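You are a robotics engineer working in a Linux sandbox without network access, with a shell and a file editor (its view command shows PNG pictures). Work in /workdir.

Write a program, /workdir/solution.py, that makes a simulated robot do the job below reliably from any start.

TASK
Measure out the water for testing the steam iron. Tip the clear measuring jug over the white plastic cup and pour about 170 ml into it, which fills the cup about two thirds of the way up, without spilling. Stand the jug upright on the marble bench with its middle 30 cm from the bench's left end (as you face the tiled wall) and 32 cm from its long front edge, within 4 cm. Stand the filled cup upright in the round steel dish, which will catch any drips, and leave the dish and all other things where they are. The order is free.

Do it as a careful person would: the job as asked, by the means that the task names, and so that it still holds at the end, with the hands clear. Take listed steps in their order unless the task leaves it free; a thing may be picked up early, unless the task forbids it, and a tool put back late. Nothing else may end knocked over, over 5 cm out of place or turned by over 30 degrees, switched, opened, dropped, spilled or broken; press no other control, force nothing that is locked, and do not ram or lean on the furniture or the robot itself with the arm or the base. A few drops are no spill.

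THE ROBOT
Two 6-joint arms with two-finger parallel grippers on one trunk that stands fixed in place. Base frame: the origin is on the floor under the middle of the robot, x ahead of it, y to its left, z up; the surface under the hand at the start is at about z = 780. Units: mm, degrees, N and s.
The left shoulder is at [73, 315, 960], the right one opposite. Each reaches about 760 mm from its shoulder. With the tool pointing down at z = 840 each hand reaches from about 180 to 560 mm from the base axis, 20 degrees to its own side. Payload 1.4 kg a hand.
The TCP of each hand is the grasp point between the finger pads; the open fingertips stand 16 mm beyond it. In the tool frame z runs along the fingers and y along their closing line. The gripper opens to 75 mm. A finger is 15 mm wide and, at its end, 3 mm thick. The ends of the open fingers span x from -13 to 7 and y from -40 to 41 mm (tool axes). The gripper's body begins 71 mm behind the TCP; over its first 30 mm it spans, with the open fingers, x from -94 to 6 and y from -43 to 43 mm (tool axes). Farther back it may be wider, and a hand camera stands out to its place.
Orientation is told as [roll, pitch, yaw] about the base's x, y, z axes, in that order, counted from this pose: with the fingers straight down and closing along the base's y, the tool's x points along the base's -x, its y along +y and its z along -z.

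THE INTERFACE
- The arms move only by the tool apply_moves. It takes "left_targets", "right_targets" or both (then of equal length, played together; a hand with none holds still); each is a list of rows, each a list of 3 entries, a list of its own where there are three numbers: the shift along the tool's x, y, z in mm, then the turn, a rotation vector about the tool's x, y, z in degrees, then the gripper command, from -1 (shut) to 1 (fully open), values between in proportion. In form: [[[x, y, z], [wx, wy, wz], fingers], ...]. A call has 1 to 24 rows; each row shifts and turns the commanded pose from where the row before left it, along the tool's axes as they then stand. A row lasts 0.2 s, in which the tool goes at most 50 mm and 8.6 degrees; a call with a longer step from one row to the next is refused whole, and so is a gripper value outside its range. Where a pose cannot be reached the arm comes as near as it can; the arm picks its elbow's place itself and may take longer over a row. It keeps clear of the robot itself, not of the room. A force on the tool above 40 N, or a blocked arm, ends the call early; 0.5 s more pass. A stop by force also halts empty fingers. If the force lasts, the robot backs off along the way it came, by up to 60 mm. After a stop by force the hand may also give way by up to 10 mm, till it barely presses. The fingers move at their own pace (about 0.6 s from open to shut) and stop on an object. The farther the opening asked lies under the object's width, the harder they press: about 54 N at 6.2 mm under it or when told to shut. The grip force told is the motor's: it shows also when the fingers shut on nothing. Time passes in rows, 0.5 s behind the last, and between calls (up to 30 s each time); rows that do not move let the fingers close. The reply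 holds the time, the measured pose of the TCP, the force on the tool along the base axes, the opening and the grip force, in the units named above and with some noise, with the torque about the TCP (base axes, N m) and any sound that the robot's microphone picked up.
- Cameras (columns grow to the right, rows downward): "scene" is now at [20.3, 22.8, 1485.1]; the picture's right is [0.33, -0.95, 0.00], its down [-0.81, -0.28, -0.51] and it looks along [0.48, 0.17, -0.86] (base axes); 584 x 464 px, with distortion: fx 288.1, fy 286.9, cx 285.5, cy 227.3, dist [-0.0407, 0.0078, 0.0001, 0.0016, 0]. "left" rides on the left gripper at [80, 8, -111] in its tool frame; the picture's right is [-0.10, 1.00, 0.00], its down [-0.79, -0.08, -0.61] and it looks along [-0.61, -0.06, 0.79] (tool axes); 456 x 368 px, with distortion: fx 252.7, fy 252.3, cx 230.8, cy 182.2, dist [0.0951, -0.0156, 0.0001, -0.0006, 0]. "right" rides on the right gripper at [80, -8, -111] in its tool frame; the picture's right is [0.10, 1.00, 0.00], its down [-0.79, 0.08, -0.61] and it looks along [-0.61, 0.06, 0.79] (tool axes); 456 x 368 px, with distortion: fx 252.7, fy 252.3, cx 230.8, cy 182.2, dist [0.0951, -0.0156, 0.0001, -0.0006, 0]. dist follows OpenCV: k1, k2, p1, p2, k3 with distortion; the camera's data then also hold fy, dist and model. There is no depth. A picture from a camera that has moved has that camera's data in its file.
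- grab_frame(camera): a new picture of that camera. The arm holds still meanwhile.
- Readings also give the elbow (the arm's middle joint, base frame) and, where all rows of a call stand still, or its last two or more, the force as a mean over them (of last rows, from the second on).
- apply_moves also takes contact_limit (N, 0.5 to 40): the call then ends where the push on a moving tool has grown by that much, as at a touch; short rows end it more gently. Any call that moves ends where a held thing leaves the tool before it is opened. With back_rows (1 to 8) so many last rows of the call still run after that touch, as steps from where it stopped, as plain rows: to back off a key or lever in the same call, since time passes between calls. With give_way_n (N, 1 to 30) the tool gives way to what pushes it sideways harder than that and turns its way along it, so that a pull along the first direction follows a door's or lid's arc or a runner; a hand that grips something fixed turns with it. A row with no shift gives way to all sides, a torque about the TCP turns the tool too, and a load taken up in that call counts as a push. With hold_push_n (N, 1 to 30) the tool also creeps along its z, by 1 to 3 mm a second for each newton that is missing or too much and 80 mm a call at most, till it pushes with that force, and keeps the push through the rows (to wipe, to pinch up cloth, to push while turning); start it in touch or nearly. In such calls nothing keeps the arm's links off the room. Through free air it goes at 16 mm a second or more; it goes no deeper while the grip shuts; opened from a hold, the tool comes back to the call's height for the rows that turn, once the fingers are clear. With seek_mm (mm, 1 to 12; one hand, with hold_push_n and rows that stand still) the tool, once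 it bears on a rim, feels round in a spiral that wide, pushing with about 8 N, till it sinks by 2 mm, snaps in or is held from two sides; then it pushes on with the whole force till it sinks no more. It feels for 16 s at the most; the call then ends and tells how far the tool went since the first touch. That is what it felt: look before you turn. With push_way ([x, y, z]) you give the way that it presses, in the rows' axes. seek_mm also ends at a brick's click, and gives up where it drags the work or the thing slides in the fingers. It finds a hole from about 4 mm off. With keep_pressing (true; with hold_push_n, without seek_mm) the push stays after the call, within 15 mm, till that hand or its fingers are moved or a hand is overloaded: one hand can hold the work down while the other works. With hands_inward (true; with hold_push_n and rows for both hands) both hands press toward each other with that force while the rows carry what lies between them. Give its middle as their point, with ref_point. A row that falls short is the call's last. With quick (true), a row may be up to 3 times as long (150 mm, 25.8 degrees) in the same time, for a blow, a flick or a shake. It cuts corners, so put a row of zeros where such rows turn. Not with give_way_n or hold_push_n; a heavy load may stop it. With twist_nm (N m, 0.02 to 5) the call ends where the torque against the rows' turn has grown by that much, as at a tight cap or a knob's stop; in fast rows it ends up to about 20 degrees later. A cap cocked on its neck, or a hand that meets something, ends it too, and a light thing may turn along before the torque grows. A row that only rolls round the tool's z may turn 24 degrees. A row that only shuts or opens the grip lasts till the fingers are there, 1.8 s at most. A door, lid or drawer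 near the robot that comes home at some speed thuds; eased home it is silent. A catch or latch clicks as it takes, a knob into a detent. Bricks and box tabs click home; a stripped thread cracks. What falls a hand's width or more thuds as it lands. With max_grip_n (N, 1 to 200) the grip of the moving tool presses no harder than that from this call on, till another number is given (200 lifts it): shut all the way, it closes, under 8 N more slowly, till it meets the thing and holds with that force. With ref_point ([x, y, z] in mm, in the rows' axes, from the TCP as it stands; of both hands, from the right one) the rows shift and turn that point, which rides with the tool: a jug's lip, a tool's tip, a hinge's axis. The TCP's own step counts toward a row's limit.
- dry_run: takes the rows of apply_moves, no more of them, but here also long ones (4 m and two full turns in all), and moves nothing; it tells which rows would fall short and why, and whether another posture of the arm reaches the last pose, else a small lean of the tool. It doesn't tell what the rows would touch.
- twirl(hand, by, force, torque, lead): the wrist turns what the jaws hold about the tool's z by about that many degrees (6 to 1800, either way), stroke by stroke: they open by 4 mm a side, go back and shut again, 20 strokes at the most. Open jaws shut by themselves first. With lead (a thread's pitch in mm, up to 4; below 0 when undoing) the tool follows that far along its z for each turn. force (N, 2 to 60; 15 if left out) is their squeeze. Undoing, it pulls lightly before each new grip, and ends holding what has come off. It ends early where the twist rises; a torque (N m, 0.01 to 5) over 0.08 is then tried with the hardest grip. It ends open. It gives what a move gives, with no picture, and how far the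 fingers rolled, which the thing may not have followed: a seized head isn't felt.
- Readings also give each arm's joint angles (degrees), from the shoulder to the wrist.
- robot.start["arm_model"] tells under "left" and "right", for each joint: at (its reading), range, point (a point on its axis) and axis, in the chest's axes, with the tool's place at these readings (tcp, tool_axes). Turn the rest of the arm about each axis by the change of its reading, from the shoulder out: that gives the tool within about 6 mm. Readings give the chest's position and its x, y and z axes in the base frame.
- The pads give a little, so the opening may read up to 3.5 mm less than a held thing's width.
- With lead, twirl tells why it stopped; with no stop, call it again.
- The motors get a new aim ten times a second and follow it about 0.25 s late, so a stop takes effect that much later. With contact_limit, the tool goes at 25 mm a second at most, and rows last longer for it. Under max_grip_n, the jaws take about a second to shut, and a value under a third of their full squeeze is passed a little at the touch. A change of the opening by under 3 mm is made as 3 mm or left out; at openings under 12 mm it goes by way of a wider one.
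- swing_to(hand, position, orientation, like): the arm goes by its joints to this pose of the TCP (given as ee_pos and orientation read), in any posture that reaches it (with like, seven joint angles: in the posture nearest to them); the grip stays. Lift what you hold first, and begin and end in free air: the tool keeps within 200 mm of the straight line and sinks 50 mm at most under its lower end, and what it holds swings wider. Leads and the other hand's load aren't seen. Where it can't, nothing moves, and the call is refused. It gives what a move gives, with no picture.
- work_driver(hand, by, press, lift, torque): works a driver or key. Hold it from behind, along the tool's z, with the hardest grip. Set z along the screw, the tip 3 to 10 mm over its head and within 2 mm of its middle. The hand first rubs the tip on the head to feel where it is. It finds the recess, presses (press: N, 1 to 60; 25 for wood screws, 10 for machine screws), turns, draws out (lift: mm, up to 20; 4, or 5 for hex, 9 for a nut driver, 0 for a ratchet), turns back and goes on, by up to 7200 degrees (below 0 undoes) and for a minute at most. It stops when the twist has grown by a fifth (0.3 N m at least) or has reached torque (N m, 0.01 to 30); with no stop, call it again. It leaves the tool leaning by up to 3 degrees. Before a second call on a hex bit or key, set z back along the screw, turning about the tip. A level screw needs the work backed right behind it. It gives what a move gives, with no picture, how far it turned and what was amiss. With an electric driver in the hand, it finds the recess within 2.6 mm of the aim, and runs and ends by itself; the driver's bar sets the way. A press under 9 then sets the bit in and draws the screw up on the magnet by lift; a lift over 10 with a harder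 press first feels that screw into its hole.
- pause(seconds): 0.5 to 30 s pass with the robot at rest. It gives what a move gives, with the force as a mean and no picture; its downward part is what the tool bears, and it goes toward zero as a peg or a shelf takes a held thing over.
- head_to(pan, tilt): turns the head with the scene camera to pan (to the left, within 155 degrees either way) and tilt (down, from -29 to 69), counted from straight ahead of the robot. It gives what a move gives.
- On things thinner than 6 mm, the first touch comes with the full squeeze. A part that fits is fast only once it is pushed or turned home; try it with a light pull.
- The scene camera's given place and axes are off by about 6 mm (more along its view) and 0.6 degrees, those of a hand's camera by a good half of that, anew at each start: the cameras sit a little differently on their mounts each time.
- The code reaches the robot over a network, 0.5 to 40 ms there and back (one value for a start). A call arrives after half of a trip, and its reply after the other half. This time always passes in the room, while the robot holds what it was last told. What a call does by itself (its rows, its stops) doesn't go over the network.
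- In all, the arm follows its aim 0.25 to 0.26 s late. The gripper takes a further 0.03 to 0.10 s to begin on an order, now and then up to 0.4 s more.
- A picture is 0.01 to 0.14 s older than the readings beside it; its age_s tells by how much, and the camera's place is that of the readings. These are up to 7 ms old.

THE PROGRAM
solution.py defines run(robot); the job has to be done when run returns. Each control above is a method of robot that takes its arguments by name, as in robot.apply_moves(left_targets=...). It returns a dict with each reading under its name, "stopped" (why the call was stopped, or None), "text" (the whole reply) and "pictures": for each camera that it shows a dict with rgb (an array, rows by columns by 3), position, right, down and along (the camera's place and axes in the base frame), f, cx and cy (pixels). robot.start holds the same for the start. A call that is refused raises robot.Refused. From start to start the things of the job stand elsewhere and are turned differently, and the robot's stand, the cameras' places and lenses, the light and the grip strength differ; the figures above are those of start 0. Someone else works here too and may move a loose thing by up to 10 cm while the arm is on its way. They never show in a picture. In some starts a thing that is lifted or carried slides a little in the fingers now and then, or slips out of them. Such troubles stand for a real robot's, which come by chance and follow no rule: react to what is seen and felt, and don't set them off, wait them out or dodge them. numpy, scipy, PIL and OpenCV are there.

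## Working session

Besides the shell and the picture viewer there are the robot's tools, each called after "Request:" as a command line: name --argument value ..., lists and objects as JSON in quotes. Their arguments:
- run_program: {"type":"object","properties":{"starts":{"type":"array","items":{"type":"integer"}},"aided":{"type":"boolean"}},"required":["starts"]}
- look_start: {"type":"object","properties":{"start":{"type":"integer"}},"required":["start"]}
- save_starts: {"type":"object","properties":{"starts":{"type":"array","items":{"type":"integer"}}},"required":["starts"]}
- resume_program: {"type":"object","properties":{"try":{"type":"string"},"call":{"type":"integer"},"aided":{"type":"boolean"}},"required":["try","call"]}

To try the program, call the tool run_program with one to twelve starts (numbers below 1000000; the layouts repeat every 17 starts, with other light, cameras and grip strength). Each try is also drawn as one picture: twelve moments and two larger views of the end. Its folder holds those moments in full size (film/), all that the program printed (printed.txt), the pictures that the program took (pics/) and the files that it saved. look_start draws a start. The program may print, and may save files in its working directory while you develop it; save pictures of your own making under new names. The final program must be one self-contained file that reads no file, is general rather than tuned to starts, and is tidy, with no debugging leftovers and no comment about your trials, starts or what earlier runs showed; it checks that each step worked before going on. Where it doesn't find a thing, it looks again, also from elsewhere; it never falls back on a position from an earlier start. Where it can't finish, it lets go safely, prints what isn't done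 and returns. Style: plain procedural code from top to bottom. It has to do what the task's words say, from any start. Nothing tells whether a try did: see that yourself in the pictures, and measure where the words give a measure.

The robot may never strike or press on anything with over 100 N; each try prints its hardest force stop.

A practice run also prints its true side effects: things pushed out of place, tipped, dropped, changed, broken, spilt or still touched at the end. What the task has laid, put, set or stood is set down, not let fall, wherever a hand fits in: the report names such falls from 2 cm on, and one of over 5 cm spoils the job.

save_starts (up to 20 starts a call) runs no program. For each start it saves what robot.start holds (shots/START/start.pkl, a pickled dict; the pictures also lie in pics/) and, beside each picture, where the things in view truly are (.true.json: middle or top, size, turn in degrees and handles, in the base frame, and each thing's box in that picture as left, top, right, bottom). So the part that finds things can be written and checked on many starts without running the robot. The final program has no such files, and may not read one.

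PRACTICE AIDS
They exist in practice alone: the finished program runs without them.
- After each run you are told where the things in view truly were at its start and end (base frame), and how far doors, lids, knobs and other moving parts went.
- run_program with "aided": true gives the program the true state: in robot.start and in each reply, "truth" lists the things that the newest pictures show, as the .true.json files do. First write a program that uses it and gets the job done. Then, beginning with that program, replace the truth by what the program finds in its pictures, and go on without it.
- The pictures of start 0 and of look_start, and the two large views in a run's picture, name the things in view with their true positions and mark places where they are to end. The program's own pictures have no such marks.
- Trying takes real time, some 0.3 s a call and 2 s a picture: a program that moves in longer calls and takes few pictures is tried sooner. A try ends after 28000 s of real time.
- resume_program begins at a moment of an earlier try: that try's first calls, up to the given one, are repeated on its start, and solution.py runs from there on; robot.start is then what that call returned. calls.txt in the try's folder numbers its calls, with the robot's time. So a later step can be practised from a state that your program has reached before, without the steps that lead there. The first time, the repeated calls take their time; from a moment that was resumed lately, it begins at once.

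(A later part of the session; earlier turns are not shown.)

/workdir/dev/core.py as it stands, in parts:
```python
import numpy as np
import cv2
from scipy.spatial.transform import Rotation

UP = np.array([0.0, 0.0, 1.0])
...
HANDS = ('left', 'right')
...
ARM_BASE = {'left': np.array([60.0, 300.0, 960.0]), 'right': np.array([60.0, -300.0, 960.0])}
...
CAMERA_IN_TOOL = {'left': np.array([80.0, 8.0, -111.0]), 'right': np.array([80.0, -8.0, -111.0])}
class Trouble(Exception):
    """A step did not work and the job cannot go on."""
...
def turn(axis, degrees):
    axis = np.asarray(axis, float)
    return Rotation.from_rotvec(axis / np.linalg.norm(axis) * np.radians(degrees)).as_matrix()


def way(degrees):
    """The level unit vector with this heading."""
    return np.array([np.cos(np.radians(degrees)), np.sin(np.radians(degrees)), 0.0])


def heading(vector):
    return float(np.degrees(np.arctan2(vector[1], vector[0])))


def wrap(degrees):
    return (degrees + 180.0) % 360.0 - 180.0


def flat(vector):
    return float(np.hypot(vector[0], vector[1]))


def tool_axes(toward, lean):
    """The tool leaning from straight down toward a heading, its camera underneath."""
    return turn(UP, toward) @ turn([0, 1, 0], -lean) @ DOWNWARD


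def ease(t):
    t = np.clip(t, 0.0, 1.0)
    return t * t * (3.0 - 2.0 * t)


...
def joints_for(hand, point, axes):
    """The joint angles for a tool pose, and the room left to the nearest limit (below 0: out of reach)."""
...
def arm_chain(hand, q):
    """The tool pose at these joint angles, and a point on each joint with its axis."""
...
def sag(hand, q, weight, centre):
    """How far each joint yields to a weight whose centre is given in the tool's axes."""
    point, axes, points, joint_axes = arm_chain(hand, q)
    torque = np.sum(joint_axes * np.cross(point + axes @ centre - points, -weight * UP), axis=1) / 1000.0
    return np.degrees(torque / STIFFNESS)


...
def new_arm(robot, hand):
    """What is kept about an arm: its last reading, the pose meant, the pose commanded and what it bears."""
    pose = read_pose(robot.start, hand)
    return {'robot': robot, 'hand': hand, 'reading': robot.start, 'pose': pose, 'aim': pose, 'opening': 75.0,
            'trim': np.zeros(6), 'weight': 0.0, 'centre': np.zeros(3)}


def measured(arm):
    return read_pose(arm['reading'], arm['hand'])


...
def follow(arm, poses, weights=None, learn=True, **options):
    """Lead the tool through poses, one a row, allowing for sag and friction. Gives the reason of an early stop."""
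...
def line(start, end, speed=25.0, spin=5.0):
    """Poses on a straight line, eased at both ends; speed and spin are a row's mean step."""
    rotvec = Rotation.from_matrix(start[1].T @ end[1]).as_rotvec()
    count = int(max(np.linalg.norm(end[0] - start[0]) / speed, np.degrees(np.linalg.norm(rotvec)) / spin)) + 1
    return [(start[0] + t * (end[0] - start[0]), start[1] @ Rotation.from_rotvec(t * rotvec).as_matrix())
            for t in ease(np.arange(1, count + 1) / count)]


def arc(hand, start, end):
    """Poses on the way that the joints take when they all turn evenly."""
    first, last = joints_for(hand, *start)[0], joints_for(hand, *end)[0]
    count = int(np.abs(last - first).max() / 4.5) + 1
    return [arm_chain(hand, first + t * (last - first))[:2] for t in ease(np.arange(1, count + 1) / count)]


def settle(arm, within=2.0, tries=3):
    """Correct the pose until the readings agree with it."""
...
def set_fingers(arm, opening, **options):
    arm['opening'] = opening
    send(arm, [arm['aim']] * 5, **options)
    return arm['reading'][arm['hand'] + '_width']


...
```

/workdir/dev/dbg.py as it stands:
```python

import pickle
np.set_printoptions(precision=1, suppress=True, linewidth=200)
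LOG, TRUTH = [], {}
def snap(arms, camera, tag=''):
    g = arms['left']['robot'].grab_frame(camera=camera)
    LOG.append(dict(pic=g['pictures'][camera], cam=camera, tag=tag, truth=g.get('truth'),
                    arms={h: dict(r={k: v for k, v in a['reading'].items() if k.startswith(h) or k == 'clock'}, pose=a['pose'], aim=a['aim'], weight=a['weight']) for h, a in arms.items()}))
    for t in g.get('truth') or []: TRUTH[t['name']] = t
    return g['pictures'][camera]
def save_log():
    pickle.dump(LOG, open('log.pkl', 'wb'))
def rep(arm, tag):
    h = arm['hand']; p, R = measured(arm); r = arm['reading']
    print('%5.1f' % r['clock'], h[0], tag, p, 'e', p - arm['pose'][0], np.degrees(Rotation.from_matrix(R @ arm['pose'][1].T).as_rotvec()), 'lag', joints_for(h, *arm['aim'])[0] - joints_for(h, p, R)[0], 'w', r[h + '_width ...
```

```bash
cd /workdir; cat > dev/plan.py <<'E'


# ---------------------------------------------------------------- planning

BENCH_Z = 780.0
CUP_HEIGHT, CUP_TOP, CUP_FOOT = 100.0, 37.0, 28.0
DISH_HEIGHT, DISH_TOP, DISH_FLOOR = 42.0, 75.0, 14.0
LIP, GRIP_POINT, JUG_CENTRE = np.array([73.5, 0.0, 145.0]), np.array([-92.0, 0.0, 72.0]), np.array([5.0, 0.0, 42.0])
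JUG_LEAN, GRIP_FLEX = 70.0, 5.0
CAMERA_AXES = {'left': np.array([[-0.10, 1.0, 0.0], [-0.79, -0.08, -0.61], [-0.61, -0.06, 0.79]]),
               'right': np.array([[0.10, 1.0, 0.0], [-0.79, 0.08, -0.61], [-0.61, 0.06, 0.79]])}
# Balls (x, y, z, radius) that cover the hand, in the tool's axes, and the jug, in its own.
HAND_BALLS = np.array([[0, 0, 0, 20], [-15, 25, -35, 25], [-15, -25, -35, 25], [-19, 20, -88, 35], [-19, -20, -88, 35],
                       [-69, 20, -88, 35], [-69, -20, -88, 35], [-44, 0, -135, 46], [80, 0, -111, 18], [40, 0, -118, 14]], float)
JUG_BALLS = np.array([[0, 0, 45, 60], [3, 0, 100, 64], [-90, 0, 50, 15]], float)


def jug_axes(spout, tilt):
    return turn(UP, spout) @ turn([0, 1, 0], tilt)


def holding(jug, side, flex=GRIP_FLEX):
    """The tool pose that holds the jug (foot, spout heading, tilt) by its handle; the soft pads let it hang by flex."""
    foot, spout, tilt = jug
    return foot + jug_axes(spout, tilt) @ GRIP_POINT, jug_axes(spout, tilt - flex) @ tool_axes(-90.0 * side, JUG_LEAN)


def pouring(cup, spout, tilt, near=1.0):
    """The jug with its lip over the cup, or, with near below 1, still short of it and higher."""
    lip = cup + (CUP_HEIGHT + 55.0 - 30.0 * near) * UP - (34.0 - 20.0 * near) * way(spout)
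    return lip - jug_axes(spout, tilt) @ LIP, spout, tilt


def view_pose(hand, target, bearing, elevation, distance, spot=(0.0, -0.22), roll=0.0):
    """The tool pose from which the hand's camera has the target at this spot of its picture."""
    sight = np.cos(np.radians(elevation)) * way(bearing) - np.sin(np.radians(elevation)) * UP
    left = turn(sight, roll) @ way(bearing + 90.0)
    ray = np.array([spot[0], spot[1], 1.0]) @ CAMERA_AXES[hand]
    ray /= np.linalg.norm(ray)
    across = np.array([0.0, 1.0, 0.0]) - ray[1] * ray
    across /= np.linalg.norm(across)
    axes = np.column_stack([sight, left, np.cross(sight, left)]) @ np.array([ray, across, np.cross(ray, across)])
    return target - distance * sight - axes @ CAMERA_IN_TOOL[hand], axes


def placed(balls, point, axes):
    return np.column_stack([point + balls[:, :3] @ axes.T, balls[:, 3]])


def arm_balls(hand, pose):
    _, _, elbow, cuff, wrist, _ = arm_chain(hand, joints_for(hand, *pose)[0])[2]
    links = np.column_stack([[wrist, cuff, (elbow + 2 * cuff) / 3, (2 * elbow + cuff) / 3, elbow], [58, 50, 45, 45, 55]])
    return np.vstack([placed(HAND_BALLS, *pose), links])


def jug_balls(jug):
    return placed(JUG_BALLS, jug[0], jug_axes(jug[1], jug[2]))


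def gap_between(balls, others):
    return np.min(np.linalg.norm(balls[:, None, :3] - others[:, :3], axis=2) - balls[:, None, 3] - others[:, 3])


def obstacles(scene, *names):
    """Upright cylinders (x, y, radius, top) for these things and for the cluttered back of the bench."""
    sizes = {'cup': (CUP_TOP, CUP_HEIGHT), 'dish': (DISH_TOP, DISH_HEIGHT), 'jug': (62.0, LIP[2])}
    rows = [[*(scene['corner'] + 5520.0 * way(scene['depth']))[:2], 5000.0, BENCH_Z + 300.0]]
    rows += [[*scene[name][:2], sizes[name][0], BENCH_Z + sizes[name][1]] for name in names]
    if 'jug' in names:
        rows.append([*(scene['jug'] + GRIP_POINT[0] * way(scene['spout']))[:2], 15.0, BENCH_Z + LIP[2]])
    return np.array(rows)


def gap_to(balls, things):
    beside = np.linalg.norm(balls[:, None, :2] - things[:, :2], axis=2) - things[:, 2]
    above = balls[:, None, 2] - things[:, 3]
    outside = np.hypot(np.maximum(beside, 0.0), np.maximum(above, 0.0))
    return np.min(outside + np.minimum(np.maximum(beside, above), 0.0) - balls[:, None, 3])


def loaded_room(pose, weight, centre):
    """The room that the left arm has with the jug, for the pose and for its command, and how far the wrist sags."""
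    q, room = joints_for('left', *pose)
    yields = sag('left', q, weight, centre)
    return min(room, joints_for('left', *arm_chain('left', q - yields)[:2])[1]), abs(yields[3])


def jug_load_centre(side):
    return tool_axes(-90.0 * side, JUG_LEAN).T @ (JUG_CENTRE - GRIP_POINT)


def plan_watch(cup, spout, side, tilt):
    """The best pose from which the right camera sees into the cup, and the jug beside it, with its merit."""
    jugs = [pouring(cup, spout, tilt - 16.0, 0.0), pouring(cup, spout, tilt + 12.0)]
    taken = np.vstack([arm_balls('left', holding(jug, side)) for jug in jugs] + [jug_balls(jug) for jug in jugs])
    ring = np.array([way(angle) for angle in range(0, 360, 45)])
    cup_points = np.vstack([cup + CUP_HEIGHT * UP + 45.0 * ring, cup + 34.0 * ring])
    jug_points = jugs[0][0] + np.vstack([58.0 * ring + 145.0 * UP, 52.0 * ring + 70.0 * UP]) @ jug_axes(*jugs[0][1:]).T
    best = (-np.inf, None)
    for ahead, elevation, distance, spot, roll in itertools.product(
            (-20, 0, 20, 40), (48, 56), (250, 290, 330), ((-0.3, -0.3), (0.0, -0.45), (0.3, -0.3)), range(-90, 91, 30)):
        pose = view_pose('right', cup + CUP_HEIGHT * UP, spout + side * (90.0 + ahead), elevation, distance, spot, roll)
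        room = joints_for('right', *pose)[1]
        if room < 8.0:
            continue
        local = (np.vstack([cup_points, jug_points]) - pose[0] - pose[1] @ CAMERA_IN_TOOL['right']) @ pose[1] @ CAMERA_AXES['right'].T
        x, y = local[:, 0] / local[:, 2], local[:, 1] / local[:, 2]
        free = (np.abs(x) < 0.8) & (y > -0.66) & (y < np.minimum(np.abs(x) - 0.19, 0.25))
        gap = gap_between(arm_balls('right', pose), taken)
        merit = (30.0 * free[:8].mean() + 10.0 * free[8:16].mean() + 10.0 * free[16:].mean() + 0.8 * min(gap - 45.0, 0.0)
                 + 0.3 * min(room - 16.0, 0.0) - distance / 20.0 + elevation / 4.0 - abs(ahead - 20.0) / 15.0)
        if gap > 22.0 and merit > best[0]:
            best = (merit, pose)
    return best


def plan_pour(scene, side, weight, tilt):
    """The spout's heading for pouring and the right hand's pose for watching it."""
    cup, options = scene['cup'], []
    for off in range(-60, 11, 5):
        spout = heading(cup - ARM_BASE['left']) + off + 90.0 * side
        jugs = [pouring(cup, spout, tilt - 16.0, 0.0), pouring(cup, spout, tilt), pouring(cup, spout, tilt + 14.0)]
        rooms, sags = zip(*[loaded_room(holding(jug, side), weight, jug_load_centre(side)) for jug in jugs])
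        gap = min(gap_to(np.vstack([arm_balls('left', holding(jug, side)), jug_balls(jug)]), obstacles(scene, 'dish')) for jug in jugs)
        if min(rooms) > 4.0 and gap > 5.0:
            options.append((min(*rooms, 16.0) + 0.5 * min(gap, 25.0) - 2.0 * sags[0], spout))
    plans = [(2.0 * merit + watch[0], spout, watch[1]) for merit, spout in sorted(options, reverse=True)[:5:2]
             for watch in [plan_watch(cup, spout, side, tilt)] if watch[1] is not None]
    if not plans:
        raise Trouble('the cup stands where the jug cannot be tipped over it')
    return max(plans, key=lambda plan: plan[0])[1:]


def plan_carry(start, end, side, weight, things, other_arm, count):
    """Jug poses from start to end on the lowest and straightest way that is clear."""
    steps = np.arange(1, count + 1) / count
    outward = np.cross(UP, way(heading(end[0] - start[0])))
    azimuth = heading(start[0] + end[0] - 2.0 * ARM_BASE['left']) + 90.0 * side
    first, last = azimuth + wrap(start[1] - azimuth), azimuth + wrap(end[1] - azimuth)
    best = (-np.inf, None)
    for rise, bulge in itertools.product((0.0, 45.0, 110.0), (0.0, 35.0, -35.0, 70.0, -70.0)):
        jugs = []
        for t in steps:
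            tilt = start[2] * (1.0 - ease(t / 0.4)) + end[2] * ease((t - 0.6) / 0.4)
            arch = np.sin(np.pi * t)
            foot = start[0] + ease(t) * (end[0] - start[0]) + bulge * arch ** 2 * outward + rise * min(1.4 * arch, 1.0) * UP
            jugs.append((foot, first + ease(t) * (last - first), tilt))
        room = min(loaded_room(holding(jug, side), weight, jug_load_centre(side))[0] for jug in jugs[:-1])
        balls = np.vstack([np.vstack([arm_balls('left', holding(jug, side)), jug_balls(jug)]) for jug in jugs[1:-2]])
        gap = min(gap_to(balls, things), gap_between(balls, other_arm))
        merit = min(gap, 30.0) + 2.0 * min(room, 8.0) - rise / 12.0 - abs(bulge) / 35.0
        if merit > best[0]:
            best = (merit, jugs, gap, room, rise, bulge)
    return best[1:]


def plan_stand(scene, side, weight):
    """The jug standing at its place, turned so that the arm reaches it easily and the hand can draw back."""
    options = []
    for off in range(-60, 61, 5):
        spout = heading(scene['goal'] - ARM_BASE['left']) + off + 90.0 * side
        jug = (scene['goal'] + 6.0 * way(spout), spout, 0.0)
        pose = holding(jug, side)
        back = pose[0] - 70.0 * way(spout - 90.0 * side), pose[1]
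        room, yields = loaded_room((pose[0] + 30.0 * UP, pose[1]), weight, jug_load_centre(side))
        gap = gap_to(np.vstack([arm_balls('left', pose), arm_balls('left', back)]), obstacles(scene, 'cup', 'dish'))
        options.append((min(room, joints_for('left', *back)[1], 20.0) + min(gap, 35.0) - 0.5 * yields, jug, room, gap, off))
    return max(options, key=lambda option: option[0])[1:]


def cup_pose(foot, toward, lean, back=0.0):
    """The right tool pose that holds the cup by its sides, or that stands back from there."""
    return foot + 55.0 * UP - (4.0 + back) * way(toward), tool_axes(toward, lean)


def plan_cup(scene):
    """The lean of the right tool, and its headings for taking the cup and for standing it in the dish."""
    plans = []
    for lean in (66.0, 58.0):
        merits, headings = [], []
        for foot, others in ((scene['cup'], ('jug', 'dish')), (scene['dish'] + DISH_FLOOR * UP, ('jug',))):
            options = []
            for off in range(-70, 71, 5):
                toward = heading(foot - ARM_BASE['right']) + off
                poses = [cup_pose(foot + rise * UP, toward, lean, back) for back, rise in ((0, 0), (0, 60), (70, 0), (70, 60))]
                room = min(joints_for('right', *pose)[1] for pose in poses)
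                gap = gap_to(np.vstack([arm_balls('right', pose) for pose in poses]), obstacles(scene, *others))
                options.append((min(room, 14.0) - 14.0 + 0.7 * min(gap - 25.0, 0.0) - abs(off) / 25.0, toward, off, room, gap))
            merits.append(max(options)[0])
            headings.append(max(options)[1:])
        plans.append((min(merits) + lean / 2.0, lean, *headings))
    return max(plans)[1:]
E
sed -i 's/^import numpy as np/import itertools\n\nimport numpy as np/' dev/core.py
cat > dev/lay.py <<'E'
for f in ('core','plan'): exec(open('/workdir/dev/%s.py'%f).read())
np.set_printoptions(precision=1, suppress=True, linewidth=200)
LAY=[(513,380,-144,418,80,484,-141),(568,210,-138,414,42,514,-225),(471,197,102,566,-99,762,-167),(465,337,-130,479,64,439,-106),(542,297,-71,526,62,412,-232),(535,290,-82,482,39,393,-173),(473,254,49,383,-127,412,-332),(514,200,-80,469,2,442,-240),(527,253,99,451,-69,444,-238),(574,79,118,578,-133,744,-231),(453,272,-94,415,98,364,-211),(422,161,-162,415,-47,509,-297),(512,399,133,427,83,434,-165),(127,587,131,277,202,456,149),(532,253,37,430,71,406,-160),(428,267,118,473,-24,430,-216),(600,232,-157,582,80,465,-233)]
TOPS=[(760,160),(810,110),(778,226),(710,160),(710,160),(710,110),(710,10),(710,110),(810,10),(778,226),(660,160),(760,60),(760,160),None,(760,160),(710,160),(760,160)]
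def layout(i):
    l=LAY[i]; d=45. if i in(2,9,13) else 0.
    corner=np.array([-191,587,780.]) if i==13 else np.array([*TOPS[i],780.])-430*way(d)-390*way(d-90)
    return dict(corner=corner,depth=d,goal=corner+320*way(d)+300*way(d-90),cup=np.array([l[3],l[4],780.]),dish=np.array([l[5],l[6],780.]),jug=np.array([l[0],l[1],780.])-12.5*way(l[2]),spout=wrap(l[2]+180.))
E
cat > dev/plan2.py <<'E'
exec(open('/workdir/dev/lay.py').read()); import time
for i in range(17):
    S=layout(i); t0=time.time()
    s=1 if wrap(S['spout']-heading(S['jug']-92*way(S['spout'])-ARM_BASE['left']))>0 else -1
    a,w=plan_pour(S,s,7,48); cam=w[0]+w[1]@CAMERA_IN_TOOL['right']; d=S['cup']+100*UP-cam
    rb=arm_balls('right',w); ready=pouring(S['cup'],a,32,0)
    r=loaded_room(holding(ready,s),7,jug_load_centre(s))
    c1=plan_carry((S['jug']+30*UP,S['spout'],0),ready,s,7,obstacles(S,'cup','dish'),rb,16)
    st=plan_stand(S,s,5.5)
    c2=plan_carry(ready,(st[0][0]+30*UP,st[0][1],0),s,5.5,obstacles(S,'cup','dish'),rb,16)
    S2=dict(S,jug=st[0][0],spout=st[0][1]); pc=plan_cup(S2)
    f=lambda v:' '.join('%.0f'%x for x in v)
    print('%2d %2d off%4.0f room%3.0f sag%.1f|view %3.0f el%.0f d%.0f gap%3.0f|'%(i,s,wrap(a-90*s-heading(S['cup']-ARM_BASE['left'])),r[0],r[1],s*wrap(heading(d)-a)-90,np.degrees(np.arctan2(-d[2],flat(d))),np.linalg.norm(d),gap_between(rb,np.vstack([jug_balls(ready),arm_balls('left',holding(ready,s))]))),'c1',f(c1[1:]),'|st',f(st[1:]),'|c2',f(c2[1:]),'|cup',pc[0],f(pc[1][1:]),'/',f(pc[2][1:]),'%.0fs'%(time.time()-t0),flush=True)
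E
python dev/plan2.py
```

```text
 0  1 off -45 room 19 sag6.7|view  20 el56 d290 gap 89| c1 49 11 45 -35 |st 20 35 35 |c2 8 4 0 70 |cup 66.0 0 33 83 / 0 17 345 2s
 1  1 off -45 room 22 sag6.7|view  20 el56 d290 gap 89| c1 45 11 45 -70 |st 37 39 5 |c2 30 26 110 70 |cup 66.0 0 26 142 / 0 19 344 1s
 2 -1 off  -5 room 20 sag6.5|view  40 el48 d250 gap 77| c1 44 20 0 0 |st 24 53 -35 |c2 49 9 0 0 |cup 66.0 0 38 116 / 0 10 276 1s
 3  1 off -45 room 30 sag6.7|view   0 el48 d290 gap 78| c1 32 7 0 0 |st 25 99 -60 |c2 37 10 0 70 |cup 66.0 -15 43 29 / 15 14 299 1sTraceback (most recent call last):
  File "/workdir/dev/plan2.py", line 5, in <module>
    a,w=plan_pour(S,s,7,48); cam=w[0]+w[1]@CAMERA_IN_TOOL['right']; d=S['cup']+100*UP-cam
        ~~~~~~~~~^^^^^^^^^^
  File "<string>", line 130, in plan_pour
Trouble: the cup stands where the jug cannot be tipped over it
```

```bash
cd /workdir; cat > /tmp/t.py <<'E'
exec(open('/workdir/dev/lay.py').read())
for i in (4,16):
  S=layout(i); s=1; cup=S['cup']
  for off in range(-60,11,10):
    spout=heading(cup-ARM_BASE['left'])+off+90*s
    jugs=[pouring(cup,spout,32,0),pouring(cup,spout,48),pouring(cup,spout,62)]
    rs=[loaded_room(holding(j,s),7,jug_load_centre(s)) for j in jugs]
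    gap=min(gap_to(np.vstack([arm_balls('left',holding(j,s)),jug_balls(j)]),obstacles(S,'dish')) for j in jugs)
    w=plan_watch(cup,spout,s,48)
    print(i,off,np.array(rs).ravel(),round(gap),w[0])
E
python /tmp/t.py
```

```text
4 -60 [16.7  4.4  8.7  2.   3.3  0.2] 164 41.166666666666664
4 -50 [31.2  6.1 19.8  4.3 12.1  2.9] 139 41.083333333333336
4 -40 [39.2  7.  34.2  5.7 25.7  4.5] 115 40.683178621882085
4 -30 [42.   7.4 46.9  6.6 39.9  5.7] 94 22.111164370562175
4 -20 [47.6  7.4 47.5  7.2 49.1  6.7] 75 -inf
4 -10 [51.1  7.1 46.9  7.4 47.   7.4] 62 -inf
4 0 [55.3  6.6 48.4  7.4 46.8  7.7] 54 -inf
4 10 [61.5  5.9 51.8  7.1 48.3  7.8] 54 -inf
16 -60 [17.3  4.5  9.3  2.2  3.4  0.2] 171 41.083333333333336
16 -50 [31.2  6.1 20.4  4.4 13.   3. ] 146 41.083333333333336
16 -40 [46.6  7.  34.3  5.7 26.2  4.6] 123 38.93805329038625
16 -30 [52.3  7.4 48.6  6.6 40.   5.7] 102 -inf
16 -20 [52.   7.4 50.7  7.2 52.1  6.7] 86 -inf
16 -10 [54.5  7.2 50.4  7.4 50.3  7.3] 74 -inf
16 0 [59.3  6.7 52.4  7.4 50.4  7.7] 69 -inf
16 10 [45.4  6.1 56.3  7.2 52.3  7.8] 71 -inf
```

```bash
cd /workdir; python - <<'E'
s=open('dev/plan.py').read()
a=s.index("def plan_pour"); b=s.index("def plan_carry")
s=s[:a]+'''def plan_pour(scene, side, weight, tilt):
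    """The spout's heading for pouring and the right hand's pose for watching it."""
    cup, options = scene['cup'], []
    for off in range(-60, 11, 5):
        spout = heading(cup - ARM_BASE['left']) + off + 90.0 * side
        jugs = [pouring(cup, spout, tilt - 16.0, 0.0), pouring(cup, spout, tilt), pouring(cup, spout, tilt + 12.0)]
        rooms, sags = zip(*[loaded_room(holding(jug, side), weight, jug_load_centre(side)) for jug in jugs])
        gap = min(gap_to(np.vstack([arm_balls('left', holding(jug, side)), jug_balls(jug)]), obstacles(scene, 'dish')) for jug in jugs)
        if min(rooms) > 4.0 and gap > 5.0:
            options.append((2.0 * min(min(rooms) - 16.0, 0.0) + min(gap - 25.0, 0.0) - 4.0 * sags[0], spout))
    best = (-np.inf, None, None)
    for merit, spout in sorted(options, reverse=True):
        if merit + 41.0 > best[0]:
            sight, pose = plan_watch(cup, spout, side, tilt)
            best = max(best, (merit + sight, spout, pose), key=lambda plan: plan[0])
    if best[2] is None:
        raise Trouble('the cup stands where the jug cannot be tipped over it')
    return best[1:]


'''+s[b:]
open('dev/plan.py','w').write(s)
E
python dev/plan2.py
```

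```text
 0  1 off -45 room 19 sag6.7|view  20 el56 d290 gap 89| c1 49 11 45 -35 |st 20 35 35 |c2 8 4 0 70 |cup 66.0 0 33 83 / 0 17 345 1s
 1  1 off -45 room 22 sag6.7|view  20 el56 d290 gap 89| c1 45 11 45 -70 |st 37 39 5 |c2 30 26 110 70 |cup 66.0 0 26 142 / 0 19 344 2s
 2 -1 off  -5 room 20 sag6.5|view  40 el48 d250 gap 77| c1 44 20 0 0 |st 24 53 -35 |c2 49 9 0 0 |cup 66.0 0 38 116 / 0 10 276 1s
 3  1 off -45 room 30 sag6.7|view   0 el48 d290 gap 78| c1 32 7 0 0 |st 25 99 -60 |c2 37 10 0 70 |cup 66.0 -15 43 29 / 15 14 299 1s
 4  1 off -45 room 39 sag6.7|view -20 el56 d330 gap 64| c1 40 16 0 -35 |st 25 95 -60 |c2 39 14 0 70 |cup 66.0 0 44 81 / 35 18 428 1s
 5  1 off -45 room 33 sag6.7|view   0 el56 d330 gap109| c1 39 10 0 -35 |st 25 80 -60 |c2 35 12 0 70 |cup 66.0 -5 38 35 / 35 18 335 1s
 6 -1 off -30 room 21 sag4.5|view  20 el56 d290 gap 89| c1 44 16 0 0 |st 27 102 -35 |c2 44 9 0 35 |cup 66.0 35 18 30 / 35 17 387 1s
 7  1 off -45 room 35 sag6.7|view  20 el56 d290 gap 89| c1 31 8 0 -70 |st 49 35 5 |c2 37 10 0 70 |cup 66.0 0 30 73 / 30 17 353 1s
 8 -1 off -30 room 20 sag4.5|view  20 el56 d290 gap 89| c1 45 17 0 0 |st 20 145 -10 |c2 44 13 0 70 |cup 66.0 0 17 34 / 30 18 340 1s
 9 -1 off   5 room 23 sag7.1|view  40 el48 d250 gap 77| c1 45 23 0 0 |st 24 53 -35 |c2 50 20 0 0 |cup 66.0 0 38 101 / 0 23 331 1s
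10  1 off -45 room 17 sag6.8|view  20 el56 d290 gap 89| c1 35 8 45 -35 |st 29 61 -55 |c2 35 11 45 70 |cup 66.0 0 36 84 / 40 18 402 2s
11  1 off -45 room 33 sag6.7|view  20 el56 d290 gap 89| c1 31 11 0 0 |st 43 38 15 |c2 36 11 0 70 |cup 66.0 10 14 123 / 0 16 338 2s
12 -1 off -55 room 20 sag1.9|view  20 el56 d290 gap 89| c1 44 17 0 0 |st 20 128 -35 |c2 40 4 0 70 |cup 66.0 0 35 72 / 25 15 384 1s
13 -1 off -40 room 18 sag1.4|view  20 el56 d290 gap 89| c1 35 14 0 0 |st 26 153 -35 |c2 35 16 0 0 |cup 66.0 0 38 77 / 0 48 396 1s
14 -1 off -55 room 16 sag2.0|view  20 el56 d290 gap 89| c1 29 -0 0 -35 |st 20 128 -35 |c2 39 2 0 70 |cup 66.0 0 34 51 / 30 15 393 1s
15 -1 off -35 room 17 sag4.1|view  20 el56 d290 gap 89| c1 41 10 0 0 |st 25 110 -45 |c2 38 11 0 70 |cup 66.0 0 27 35 / 30 16 408 1s
16  1 off -45 room 39 sag6.6|view -20 el56 d330 gap 64| c1 40 22 0 -70 |st 26 77 -60 |c2 38 25 0 70 |cup 66.0 0 45 94 / 20 14 423 1s
```

```bash
cd /workdir; python - <<'E'
s=open('dev/plan.py').read()
a=s.index("def plan_carry"); b=s.index("def plan_stand")
s=s[:a]+'''def plan_carry(start, end, side, weight, things, other_arm, count):
    """Jug poses from start to end on the lowest and plainest way that is clear; the wrist swings about the arm's base."""
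    wrist = np.array([GRIP_POINT[0], -140.0 * side, 0.0])
    ends = []
    for foot, spout, _ in (start, end):
        reach = foot + turn(UP, spout) @ wrist - ARM_BASE['left']
        ends.append(np.array([heading(reach), flat(reach), reach[2], wrap(spout - 90.0 * side - heading(reach))]))
    best = (-np.inf, None)
    for rise, bulge, lead in itertools.product((0.0, 45.0, 110.0), (0.0, 40.0, -40.0, -80.0), (0.0, 0.25, -0.25)):
        jugs = []
        for t in np.arange(1, count + 1) / count:
            arch = np.sin(np.pi * t)
            swing, reach, height, off = ends[0] + (ends[1] - ends[0]) * (ease(t) + np.array([0, 0, 0, lead * arch ** 2]))
            spout = swing + off + 90.0 * side
            foot = ARM_BASE['left'] + (reach + bulge * arch ** 2) * way(swing) + (height + rise * min(1.4 * arch, 1.0)) * UP
            jugs.append((foot - turn(UP, spout) @ wrist, spout, start[2] * (1.0 - ease(t / 0.4)) + end[2] * ease((t - 0.6) / 0.4)))
        room = min(loaded_room(holding(jug, side), weight, jug_load_centre(side))[0] for jug in jugs[:-1])
        balls = np.vstack([np.vstack([arm_balls('left', holding(jug, side)), jug_balls(jug)]) for jug in jugs[1:-2]])
        gap = min(gap_to(balls, things), gap_between(balls, other_arm))
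        merit = min(gap, 32.0) + 2.0 * min(room, 10.0) - rise / 12.0 - abs(bulge) / 40.0 - 2.0 * abs(lead)
        if merit > best[0]:
            best = (merit, jugs, gap, room, rise, bulge, lead*100)
    return best[1:]


'''+s[b:]
open('dev/plan.py','w').write(s)
E
python dev/plan2.py | cut -d'|' -f1,3,4,5
```

```text
 0  1 off -45 room 19 sag6.7| c1 34 12 45 -80 0 |st 20 35 35 |c2 -33 16 45 -80 -25 
 1  1 off -45 room 22 sag6.7| c1 27 25 110 -80 25 |st 37 39 5 |c2 -19 19 45 -80 -25 
 2 -1 off  -5 room 20 sag6.5| c1 47 21 0 0 0 |st 24 53 -35 |c2 49 11 0 0 -25 
 3  1 off -45 room 30 sag6.7| c1 39 16 45 -40 0 |st 25 99 -60 |c2 36 14 45 -80 -25 
 4  1 off -45 room 39 sag6.7| c1 38 13 0 -80 0 |st 25 95 -60 |c2 39 12 0 -80 -25 
 5  1 off -45 room 33 sag6.7| c1 39 9 0 -80 -25 |st 25 80 -60 |c2 33 16 45 -80 -25 
 6 -1 off -30 room 21 sag4.5| c1 49 10 0 0 0 |st 27 102 -35 |c2 43 16 0 -80 0 
 7  1 off -45 room 35 sag6.7| c1 38 23 45 -40 0 |st 49 35 5 |c2 29 21 45 -80 0 
 8 -1 off -30 room 20 sag4.5| c1 47 17 0 0 0 |st 20 145 -10 |c2 43 14 0 -40 25 
 9 -1 off   5 room 23 sag7.1| c1 44 24 0 0 0 |st 24 53 -35 |c2 51 18 0 0 0 
10  1 off -45 room 17 sag6.8| c1 36 21 110 -80 0 |st 29 61 -55 |c2 30 22 110 -80 -25 
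11  1 off -45 room 33 sag6.7| c1 37 9 0 -40 0 |st 43 38 15 |c2 14 24 45 -80 0 
12 -1 off -55 room 20 sag1.9| c1 43 18 0 0 0 |st 20 128 -35 |c2 38 14 0 -80 25 
13 -1 off -40 room 18 sag1.4| c1 40 14 0 0 0 |st 26 153 -35 |c2 36 16 0 0 0 
14 -1 off -55 room 16 sag2.0| c1 25 11 0 -80 -25 |st 20 128 -35 |c2 38 11 0 -80 25 
15 -1 off -35 room 17 sag4.1| c1 39 10 0 0 -25 |st 25 110 -45 |c2 42 10 0 -80 0 
16  1 off -45 room 39 sag6.6| c1 38 24 0 -80 0 |st 26 77 -60 |c2 36 21 0 -80 -25 
```

```bash
cd /workdir; python - <<'E'
s=open('dev/plan.py').read()
a=s.index("def plan_carry"); b=s.index("def plan_stand")
s=s[:a]+'''def plan_carry(start, end, side, weight, things, other_arm):
    """Tool poses that take the jug from start to end on the lowest clear way; the wrist swings about the arm's base."""
    wrist = np.array([GRIP_POINT[0], -140.0 * side, 0.0])
    ends = []
    for foot, spout, _ in (start, end):
        reach = foot + turn(UP, spout) @ wrist - ARM_BASE['left']
        ends.append(np.array([heading(reach), flat(reach), foot[2], wrap(spout - 90.0 * side - heading(reach))]))
    best = (-np.inf, None)
    for level, bulge in itertools.product((30.0, 80.0, 130.0), (0.0, 35.0, -35.0, -70.0)):
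        jugs = []
        for t in np.linspace(0.0, 1.0, 31):
            along = ease((t - 0.05) / 0.9)
            swing, reach, height, off = ends[0] + along * (ends[1] - ends[0])
            spout = swing + off + 90.0 * side
            foot = ARM_BASE['left'] + (reach + bulge * np.sin(np.pi * along)) * way(swing) - turn(UP, spout) @ wrist
            foot[2] = height + max(BENCH_Z + level - height, 0.0) * ease(t / 0.25) * ease((1.0 - t) / 0.25)
            jugs.append((foot, spout, start[2] * (1.0 - ease(t / 0.4)) + end[2] * ease((t - 0.6) / 0.4)))
        room = min(loaded_room(holding(jug, side), weight, jug_load_centre(side))[0] for jug in jugs[2:-2:2])
        balls = np.vstack([np.vstack([arm_balls('left', holding(jug, side)), jug_balls(jug)]) for jug in jugs[5:-5:2]])
        gap = min(gap_to(balls, things), gap_between(balls, other_arm))
        merit = min(gap, 32.0) + 2.0 * min(room, 10.0) - level / 12.0 - abs(bulge) / 35.0
        if merit > best[0]:
            best = (merit, thinned([holding(jug, side) for jug in jugs]), gap, room, level, bulge)
    return best[1:]


def thinned(poses, step=38.0, spin=7.0):
    """A path's poses after the first, spaced evenly and as widely as a row allows."""
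    points, turns = np.array([pose[0] for pose in poses]), Rotation.from_matrix([pose[1] for pose in poses])
    lengths = np.maximum(np.linalg.norm(np.diff(points, axis=0), axis=1) / step, np.degrees((turns[1:] * turns[:-1].inv()).magnitude()) / spin)
    marks = np.concatenate([[0.0], np.cumsum(lengths + 1e-6)])
    picks = np.linspace(0.0, marks[-1], int(marks[-1]) + 2)[1:]
    return list(zip(np.column_stack([np.interp(picks, marks, column) for column in points.T]), Slerp(marks, turns)(picks).as_matrix()))


'''+s[b:]
s=s.replace('''for the cluttered back of the bench."""''','''for the robot's plate and the cluttered back of the bench."""''').replace("for these things and for","for these things,")
s=s.replace("5000.0, BENCH_Z + 300.0]]","5000.0, BENCH_Z + 300.0], [-4880.0, 0.0, 5000.0, 895.0]]")
open('dev/plan.py','w').write(s)
s=open('dev/core.py').read().replace("import Rotation","import Rotation, Slerp"); open('dev/core.py','w').write(s)
s=open('dev/plan2.py').read().replace(",rb,16)",",rb)").replace("f(c1[1:])","len(c1[0]),f(c1[1:])").replace("f(c2[1:])","len(c2[0]),f(c2[1:])"); open('dev/plan2.py','w').write(s)
E
python dev/plan2.py | cut -d'|' -f1,3,4,5,6
```

```text
 0  1 off -45 room 19 sag6.7| c1 15 44 18 130 -70 |st 20 35 35 |c2 20 -46 15 30 35 |cup 66.0 0 33 83 / 0 17 94 2s
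 1  1 off -45 room 22 sag6.7| c1 15 29 19 130 -70 |st 37 39 5 |c2 19 -35 19 30 35 |cup 66.0 0 26 75 / 0 19 108 2s
 2 -1 off  -5 room 20 sag6.5| c1 12 55 18 30 0 |st 24 53 -35 |c2 8 56 16 30 -35 |cup 66.0 0 38 116 / 0 10 207 1s
 3  1 off -45 room 30 sag6.7| c1 14 32 22 130 0 |st 25 99 -60 |c2 14 38 25 130 -70 |cup 66.0 -15 43 29 / 15 14 93 1s
 4  1 off -45 room 39 sag6.7| c1 16 39 14 30 -70 |st 25 95 -60 |c2 14 41 25 130 -70 |cup 66.0 0 44 81 / 35 18 115 1s
 5  1 off -45 room 33 sag6.7| c1 16 39 11 30 -70 |st 25 80 -60 |c2 14 38 25 130 -70 |cup 66.0 -5 38 35 / 35 18 118 1s
 6 -1 off -30 room 21 sag4.5| c1 13 55 12 30 -35 |st 27 102 -35 |c2 10 52 10 30 -70 |cup 66.0 35 18 30 / 35 17 86 1s
 7  1 off -45 room 35 sag6.7| c1 17 44 15 80 -70 |st 49 35 5 |c2 17 45 27 130 -70 |cup 66.0 0 30 73 / 30 17 110 1s
 8 -1 off -30 room 20 sag4.5| c1 15 56 12 30 0 |st 20 145 -10 |c2 10 51 9 30 -70 |cup 66.0 0 17 34 / 30 18 111 1s
 9 -1 off   5 room 23 sag7.1| c1 12 52 22 30 0 |st 24 53 -35 |c2 9 58 18 30 0 |cup 66.0 0 38 101 / 0 23 221 1s
10  1 off -45 room 17 sag6.8| c1 15 34 17 130 -35 |st 29 61 -55 |c2 14 26 17 130 -70 |cup 66.0 0 36 84 / 40 18 98 2s
11  1 off -45 room 33 sag6.7| c1 10 35 10 30 -35 |st 43 38 15 |c2 20 23 29 130 -70 |cup 66.0 10 14 73 / 0 16 103 1s
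12 -1 off -55 room 20 sag1.9| c1 21 50 11 30 0 |st 20 128 -35 |c2 10 49 -2 30 -70 |cup 66.0 0 35 72 / 25 15 103 1s
13 -1 off -40 room 18 sag1.4| c1 20 6 14 130 0 |st 16 37 55 |c2 28 43 11 80 35 |cup 66.0 0 38 30 / 0 48 129 1s
14 -1 off -55 room 16 sag2.0| c1 9 38 -2 30 -70 |st 20 128 -35 |c2 10 49 -5 30 -70 |cup 66.0 0 34 51 / 30 15 106 1s
15 -1 off -35 room 17 sag4.1| c1 17 51 9 30 0 |st 25 110 -45 |c2 10 51 3 30 -70 |cup 66.0 0 27 35 / 30 16 107 1s
16  1 off -45 room 39 sag6.6| c1 11 30 24 30 -70 |st 26 77 -60 |c2 13 41 26 130 -70 |cup 66.0 0 45 94 / 20 14 98 1s
```

```bash
cd /workdir; cat > /tmp/t.py <<'E'
src=open('/workdir/dev/lay.py').read()
exec(src)
p=open('/workdir/dev/plan.py').read().replace("        merit = min(gap, 32.0)","        print(level,bulge,'room %.0f'%room,[round(gap_to(balls,things[k:k+1])) for k in range(4)],round(gap_between(balls, other_arm)),end=' | ')\n        merit = min(gap, 32.0)")
exec(p)
for i in (0,14):
    S=layout(i)
    s=1 if wrap(S['spout']-heading(S['jug']-92*way(S['spout'])-ARM_BASE['left']))>0 else -1
    a,w=plan_pour(S,s,7,48); rb=arm_balls('right',w); ready=pouring(S['cup'],a,32,0); st=plan_stand(S,s,5.5)
    print(i,S['cup'],ready,st[0])
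    c2=plan_carry(ready,(st[0][0]+30*UP,st[0][1],0),s,5.5,obstacles(S,'cup','dish'),rb); print()
E
python /tmp/t.py
```

```text
0 [418.  80. 780.] (array([249.6,  39.8, 851. ]), 13.428229448222709, 32) (array([647. , 255.2, 780. ]), 120.15599962491932, 0.0)
30.0 0.0 room 14 [167, 20, -65, 76] -22 | 30.0 35.0 room 15 [162, 24, -46, 59] -21 | 30.0 -35.0 room 11 [172, 15, -65, 95] -19 | 30.0 -70.0 room 9 [177, 11, -48, 112] -10 | 80.0 0.0 room 15 [167, 24, -35, 100] -64 | 80.0 35.0 room 17 [162, 28, -31, 77] -55 | 80.0 -35.0 room 14 [172, 19, -35, 115] -53 | 80.0 -70.0 room 12 [177, 13, -32, 135] -41 | 130.0 0.0 room 19 [167, 54, 15, 133] -71 | 130.0 35.0 room 19 [162, 55, 16, 112] -64 | 130.0 -35.0 room 19 [172, 52, 15, 153] -62 | 130.0 -70.0 room 19 [177, 47, 16, 168] -49 | 
14 [430.  71. 780.] (array([602.9,  80.8, 851. ]), -176.75414875706107, 32) (array([646.2, 245.4, 780. ]), -129.84400037508067, 0.0)
30.0 0.0 room -22 [112, 200, 56, 183] 103 | 30.0 35.0 room -32 [81, 197, 59, 184] 106 | 30.0 -35.0 room -12 [130, 201, 52, 182] 100 | 30.0 -70.0 room -5 [135, 203, 49, 182] 98 | 80.0 0.0 room -24 [112, 203, 60, 186] 99 | 80.0 35.0 room -34 [81, 202, 63, 186] 102 | 80.0 -35.0 room -14 [130, 204, 57, 185] 96 | 80.0 -70.0 room -7 [135, 205, 53, 184] 94 | 130.0 0.0 room -31 [112, 209, 76, 200] 83 | 130.0 35.0 room -40 [81, 208, 80, 200] 86 | 130.0 -35.0 room -21 [130, 209, 72, 199] 80 | 130.0 -70.0 room -15 [135, 210, 69, 198] 77 | 
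```

```bash
cd /workdir; python - <<'E'
s=open('dev/plan.py').read()
a=s.index("def plan_carry"); b=s.index("def thinned")
s=s[:a]+'''def plan_carry(start, end, side, weight, things, other_arm):
    """Tool poses that take the jug from start to end on the lowest clear way; the wrist swings about the arm's base."""
    ends = []
    for jug in (start, end):
        grip, toward = holding(jug, side)[0], jug[1] - 90.0 * side
        reach = grip - 140.0 * way(toward) - ARM_BASE['left']
        ends.append(np.array([heading(reach), flat(reach), grip[2], wrap(toward - heading(reach))]))
    best = (-np.inf, None)
    for level, bulge in itertools.product((30.0, 80.0, 135.0), (0.0, 35.0, -35.0, -70.0)):
        jugs = []
        for t in np.linspace(0.0, 1.0, 31):
            along = ease((t - 0.05) / 0.9)
            swing, reach, height, off = ends[0] + along * (ends[1] - ends[0])
            grip = ARM_BASE['left'] + (reach + bulge * np.sin(np.pi * along)) * way(swing) + 140.0 * way(swing + off)
            grip[2] = height + max(BENCH_Z + GRIP_POINT[2] + level - height, 0.0) * ease(t / 0.25) * ease((1.0 - t) / 0.25)
            spout, tilt = swing + off + 90.0 * side, start[2] * (1.0 - ease(t / 0.4)) + end[2] * ease((t - 0.6) / 0.4)
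            jugs.append((grip - jug_axes(spout, tilt) @ GRIP_POINT, spout, tilt))
        room = min(loaded_room(holding(jug, side), weight, jug_load_centre(side))[0] for jug in jugs[2:-2:2])
        balls = np.vstack([np.vstack([arm_balls('left', holding(jug, side)), jug_balls(jug)]) for jug in jugs[5:-5:2]])
        gap = min(gap_to(balls, things), gap_between(balls, other_arm))
        merit = min(gap, 30.0) + 2.0 * min(room, 10.0) - level / 12.0 - abs(bulge) / 35.0
        if merit > best[0]:
            best = (merit, thinned([holding(jug, side) for jug in jugs]), gap, room, level, bulge, min(j[0][2]-48*np.sin(np.radians(j[2])) for j in jugs)-780)
    return best[1:]


'''+s[b:]
s=s.replace("JUG_BALLS = np.array([[0, 0, 45, 60], [3, 0, 100, 64], [-90, 0, 50, 15]], float)","JUG_BALLS = np.array([[0, 0, 55, 55], [3, 0, 105, 64], [-90, 0, 50, 15]]\n                     + [[*(32 * way(angle)[:2]), 15, 19] for angle in range(0, 360, 60)], float)")
s=s.replace('''

# ---------------------------------------------------------------- planning
''','''

# ---------------------------------------------------------------- planning
''')
s=s.replace('''def view_pose(''','''def parked(hand, swing):
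    return ARM_BASE[hand] + 230.0 * way(swing) + 50.0 * UP, tool_axes(swing, 25.0)


def view_pose(''')
open('dev/plan.py','w').write(s)
s=open('dev/plan2.py').read().replace("5.5,obstacles(S,'cup','dish'),rb)","5.5,obstacles(S,'cup','dish'),arm_balls('right',parked('right',-75)))"); open('dev/plan2.py','w').write(s)
E
python dev/plan2.py | cut -d'|' -f1,3,4,5
```

```text
 0  1 off -45 room 19 sag6.7| c1 15 31 18 135 -70 30 |st 20 35 35 |c2 20 17 19 135 -70 30 
 1  1 off -45 room 22 sag6.7| c1 14 32 22 135 -70 30 |st 37 39 5 |c2 18 21 23 135 -70 30 
 2 -1 off  -5 room 20 sag6.5| c1 13 44 19 30 0 30 |st 24 53 -35 |c2 9 49 13 30 0 30 
 3  1 off -45 room 30 sag6.7| c1 11 32 8 30 -70 30 |st 25 99 -60 |c2 14 31 25 135 -70 30 
 4  1 off -45 room 39 sag6.7| c1 18 34 32 135 -70 30 |st 25 95 -60 |c2 13 37 25 135 -70 30 
 5  1 off -45 room 33 sag6.7| c1 17 34 27 135 -70 30 |st 25 80 -60 |c2 13 31 25 135 -70 30 
 6 -1 off -30 room 21 sag4.5| c1 14 50 16 30 0 30 |st 27 102 -35 |c2 10 45 14 30 -35 30 
 7  1 off -45 room 35 sag6.7| c1 18 34 30 135 -70 30 |st 49 35 5 |c2 16 30 32 135 -70 30 
 8 -1 off -30 room 20 sag4.5| c1 15 46 17 30 0 30 |st 20 145 -10 |c2 10 45 13 30 -35 30 
 9 -1 off   5 room 23 sag7.1| c1 12 40 22 30 0 30 |st 24 53 -35 |c2 10 50 19 30 0 30 
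10  1 off -45 room 17 sag6.8| c1 15 29 18 135 -35 30 |st 29 61 -55 |c2 14 31 18 135 -70 30 
11  1 off -45 room 33 sag6.7| c1 10 39 9 30 -70 30 |st 43 38 15 |c2 18 22 34 135 -70 30 
12 -1 off -55 room 20 sag1.9| c1 21 46 15 30 0 30 |st 20 128 -35 |c2 11 43 6 30 -35 30 
13 -1 off -35 room 20 sag1.7| c1 19 11 15 135 0 30 |st 16 37 55 |c2 27 37 15 30 0 30 
14 -1 off -55 room 16 sag2.0| c1 10 24 6 30 -35 30 |st 20 128 -35 |c2 11 22 8 30 -70 30 
15 -1 off -35 room 17 sag4.1| c1 17 30 9 30 0 30 |st 25 110 -45 |c2 11 39 13 30 -70 30 
16  1 off -45 room 39 sag6.6| c1 12 32 24 135 -35 30 |st 26 77 -60 |c2 13 36 26 135 -70 30 
```

```bash
cd /workdir; python - <<'E'
s=open('dev/plan.py').read()
s=s.replace("5000.0, BENCH_Z + 300.0], [-4880.0, 0.0, 5000.0, 895.0]]","5000.0, BENCH_Z + 300.0]]\n    rows += [[-20.0, y, 145.0, 895.0] for y in range(-320, 321, 80)]")
s=s.replace("return best[1:]\n\n\ndef thinned","return best[1:]\n\n\ndef thinned")
open('dev/plan.py','w').write(s)
E
cat > dev/a2.py <<'E'
def park(arm, swing):
    p, R = arm['pose']
    follow(arm, line((p, R), (np.array([p[0], p[1], max(p[2], 985.)]), R), 30) + [])
    follow(arm, arc(arm['hand'], arm['pose'], parked(arm['hand'], swing)))
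def run(robot):
    try: job(robot)
    finally: save_log()
def truth_scene():
    J = TRUTH['measuring jug']; S = {}
    S['spout'] = wrap(J['yaw'] + 180); S['jug'] = np.array(J['handles'][0]) + 93 * way(S['spout']); S['jug'][2] = 780
    S['cup'] = np.array([*TRUTH['plastic cup']['centre'][:2], 780.]); S['dish'] = np.array([*TRUTH['steel parts dish']['centre'][:2], 780.])
    B = TRUTH.get('marble bench top', {'top': [389., 615., 780.], 'yaw': -45}); d = S['depth'] = B['yaw'] + 90
    S['corner'] = np.array(B['top']) - 430 * way(d) - 390 * way(d - 90); S['goal'] = S['corner'] + 320 * way(d) + 300 * way(d - 90)
    return S
def raised(pose, h): return pose[0] + h * UP, pose[1]
def job(robot):
    arms = {h: new_arm(robot, h) for h in HANDS}; L, Rr = arms['left'], arms['right']
    for t in robot.start['truth']: TRUTH[t['name']] = t
    pan = robot.start['head pan, tilt'][0]
    park(L, 80 if pan < 40 else 20); park(Rr, -75)
    snap(arms, 'scene', 'survey'); S = truth_scene()
    az = heading(S['jug'] - ARM_BASE['left'])
    follow(L, arc('left', L['pose'], view_pose('left', S['jug'] + 80 * UP, az, 52, 290, (0, -0.42))))
    snap(arms, 'left', 'over'); S = truth_scene()
    s = 1 if wrap(S['spout'] - heading(S['jug'] - 92 * way(S['spout']) - ARM_BASE['left'])) > 0 else -1
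    t = S['spout'] - 90 * s
    G = holding((S['jug'], S['spout'], 0), s, 0)
    back = lambda d: (G[0] - d * way(t), G[1])
    L['opening'] = 38
    follow(L, arc('left', L['pose'], raised(back(80), 110)))
    follow(L, line(L['pose'], back(80), 15)); settle(L); snap(arms, 'left', 'pre80')
    follow(L, line(L['pose'], back(38), 10)); settle(L); snap(arms, 'left', 'pre38')
    follow(L, line(L['pose'], G, 6)); settle(L); snap(arms, 'left', 'pre0')
    w = set_fingers(L, 0); rep(L, 'grip'); snap(arms, 'left', 'gripped')
    if not 8 < w < 13: return
    L['centre'] = jug_load_centre(s); S = truth_scene()
    a, watch = plan_pour(S, s, 7, 48)
    Rr['opening'] = 4
    follow(Rr, arc('right', Rr['pose'], watch)); snap(arms, 'right', 'cup empty'); snap(arms, 'scene', 'cup empty')
    ready = pouring(S['cup'], a, 30, 0)
    start = (S['jug'] + 30 * UP, S['spout'], 0)
    path = plan_carry(start, ready, s, 7, obstacles(S, 'cup', 'dish'), arm_balls('right', watch))
    lift = [holding((S['jug'] + h * UP, S['spout'], 0), s, f) for h, f in ((0, 2.5), (8, 5), (30, 5))]
    print('carry', len(path[0]), np.array(path[1:]))
    follow(L, lift + path[0], [3.5] + [7] * (len(path[0]) + 2), contact_limit=40); rep(L, 'carried')
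    def shots(tag):
        snap(arms, 'scene', tag); snap(arms, 'right', tag)
        J = TRUTH['measuring jug']; print('    ', tag, J['yaw'], round(wrap(a + 180)), J['tilt'], np.array(J['handles'][0]) - L['pose'][0] - 8 * jug_axes(a, 32)[:, 2])
    settle(L); rep(L, 'settled'); shots('ready')
    near = pouring(S['cup'], a, 36, 1)
    follow(L, line(L['pose'], holding(near, s), 6, 1.5)); settle(L); shots('near')
    follow(L, line(L['pose'], holding(ready, s), 6, 1.5))
    follow(Rr, arc('right', Rr['pose'], parked('right', -75)))
    stand = plan_stand(S, s, 7)[0]
    path = plan_carry(ready, (stand[0] + 30 * UP, stand[1], 0), s, 7, obstacles(S, 'cup', 'dish'), arm_balls('right', Rr['pose']))
    down = [holding((stand[0] + h * UP, stand[1], 0), s, f) for h, f in ((10, 5), (0, 5), (0, 2.5), (0, 0))]
    L['trim'] *= 0.3
    follow(L, path[0] + down, [7] * (len(path[0]) + 2) + [3.5, 0], learn=False, contact_limit=40); rep(L, 'stood')
    L['trim'] *= 0; snap(arms, 'left', 'stood')
    set_fingers(L, 38); rep(L, 'opened'); snap(arms, 'left', 'opened')
    G = L['pose']; t = stand[1] - 90 * s
    follow(L, line(G, back(60), 10) + line(back(60), raised(back(70), 130), 20))
    park(L, 80 if pan < 40 else 20); snap(arms, 'scene', 'jug stood'); S = truth_scene()
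    print('jug off', S['jug'] - stand[0], wrap(S['spout'] - stand[1]))
    lean, take, put = plan_cup(S); take, put = take[0], put[0]
    Rr['opening'] = 75
    follow(Rr, arc('right', Rr['pose'], raised(cup_pose(S['cup'], take, lean, 80), 100)))
    follow(Rr, line(Rr['pose'], cup_pose(S['cup'], take, lean, 80), 15)); settle(Rr); snap(arms, 'right', 'cup80'); S = truth_scene()
    for d in (45, 20, 0):
        follow(Rr, line(Rr['pose'], cup_pose(S['cup'], take, lean, d), 6)); settle(Rr); snap(arms, 'right', 'cup%d' % d)
    def cup(tag):
        snap(arms, 'scene', tag); c = TRUTH['plastic cup']; p = measured(Rr)[0]
        print('    ', tag, 'cup-tcp', (np.array(c['centre']) - p) @ turn(UP, heading(Rr['pose'][1][:, 2])), 'tilt', c['tilt'], 'w', Rr['reading']['right_width'], Rr['reading']['right_gripper_force'], Rr['reading']['stopped'])
    cup('open')
    set_fingers(Rr, 0, max_grip_n=12); cup('shut'); snap(arms, 'right', 'cup shut')
    follow(Rr, line(Rr['pose'], cup_pose(S['cup'] + 65 * UP, take, lean), 10)); cup('lifted')
    follow(Rr, arc('right', Rr['pose'], cup_pose(S['dish'] + 65 * UP, put, lean))); settle(Rr); cup('over dish'); snap(arms, 'right', 'over dish'); S = truth_scene()
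    follow(Rr, line(Rr['pose'], cup_pose(S['dish'] + 11 * UP, put, lean), 6)); cup('down')
    set_fingers(Rr, 75); cup('let go')
    follow(Rr, line(Rr['pose'], cup_pose(S['dish'] + 22 * UP, put, lean, 60), 8) )
    follow(Rr, line(Rr['pose'], cup_pose(S['dish'] + 130 * UP, put, lean, 70), 20)); park(Rr, -75)
    snap(arms, 'scene', 'end'); S = truth_scene(); print('cup in dish', S['cup'] - S['dish'], TRUTH['plastic cup']['foot_top_z'], TRUTH['plastic cup']['tilt'])
E
cat dev/core.py dev/plan.py dev/dbg.py dev/a2.py > solution.py; python -c "exec(open('solution.py').read())"
```

```text
(no output)
```

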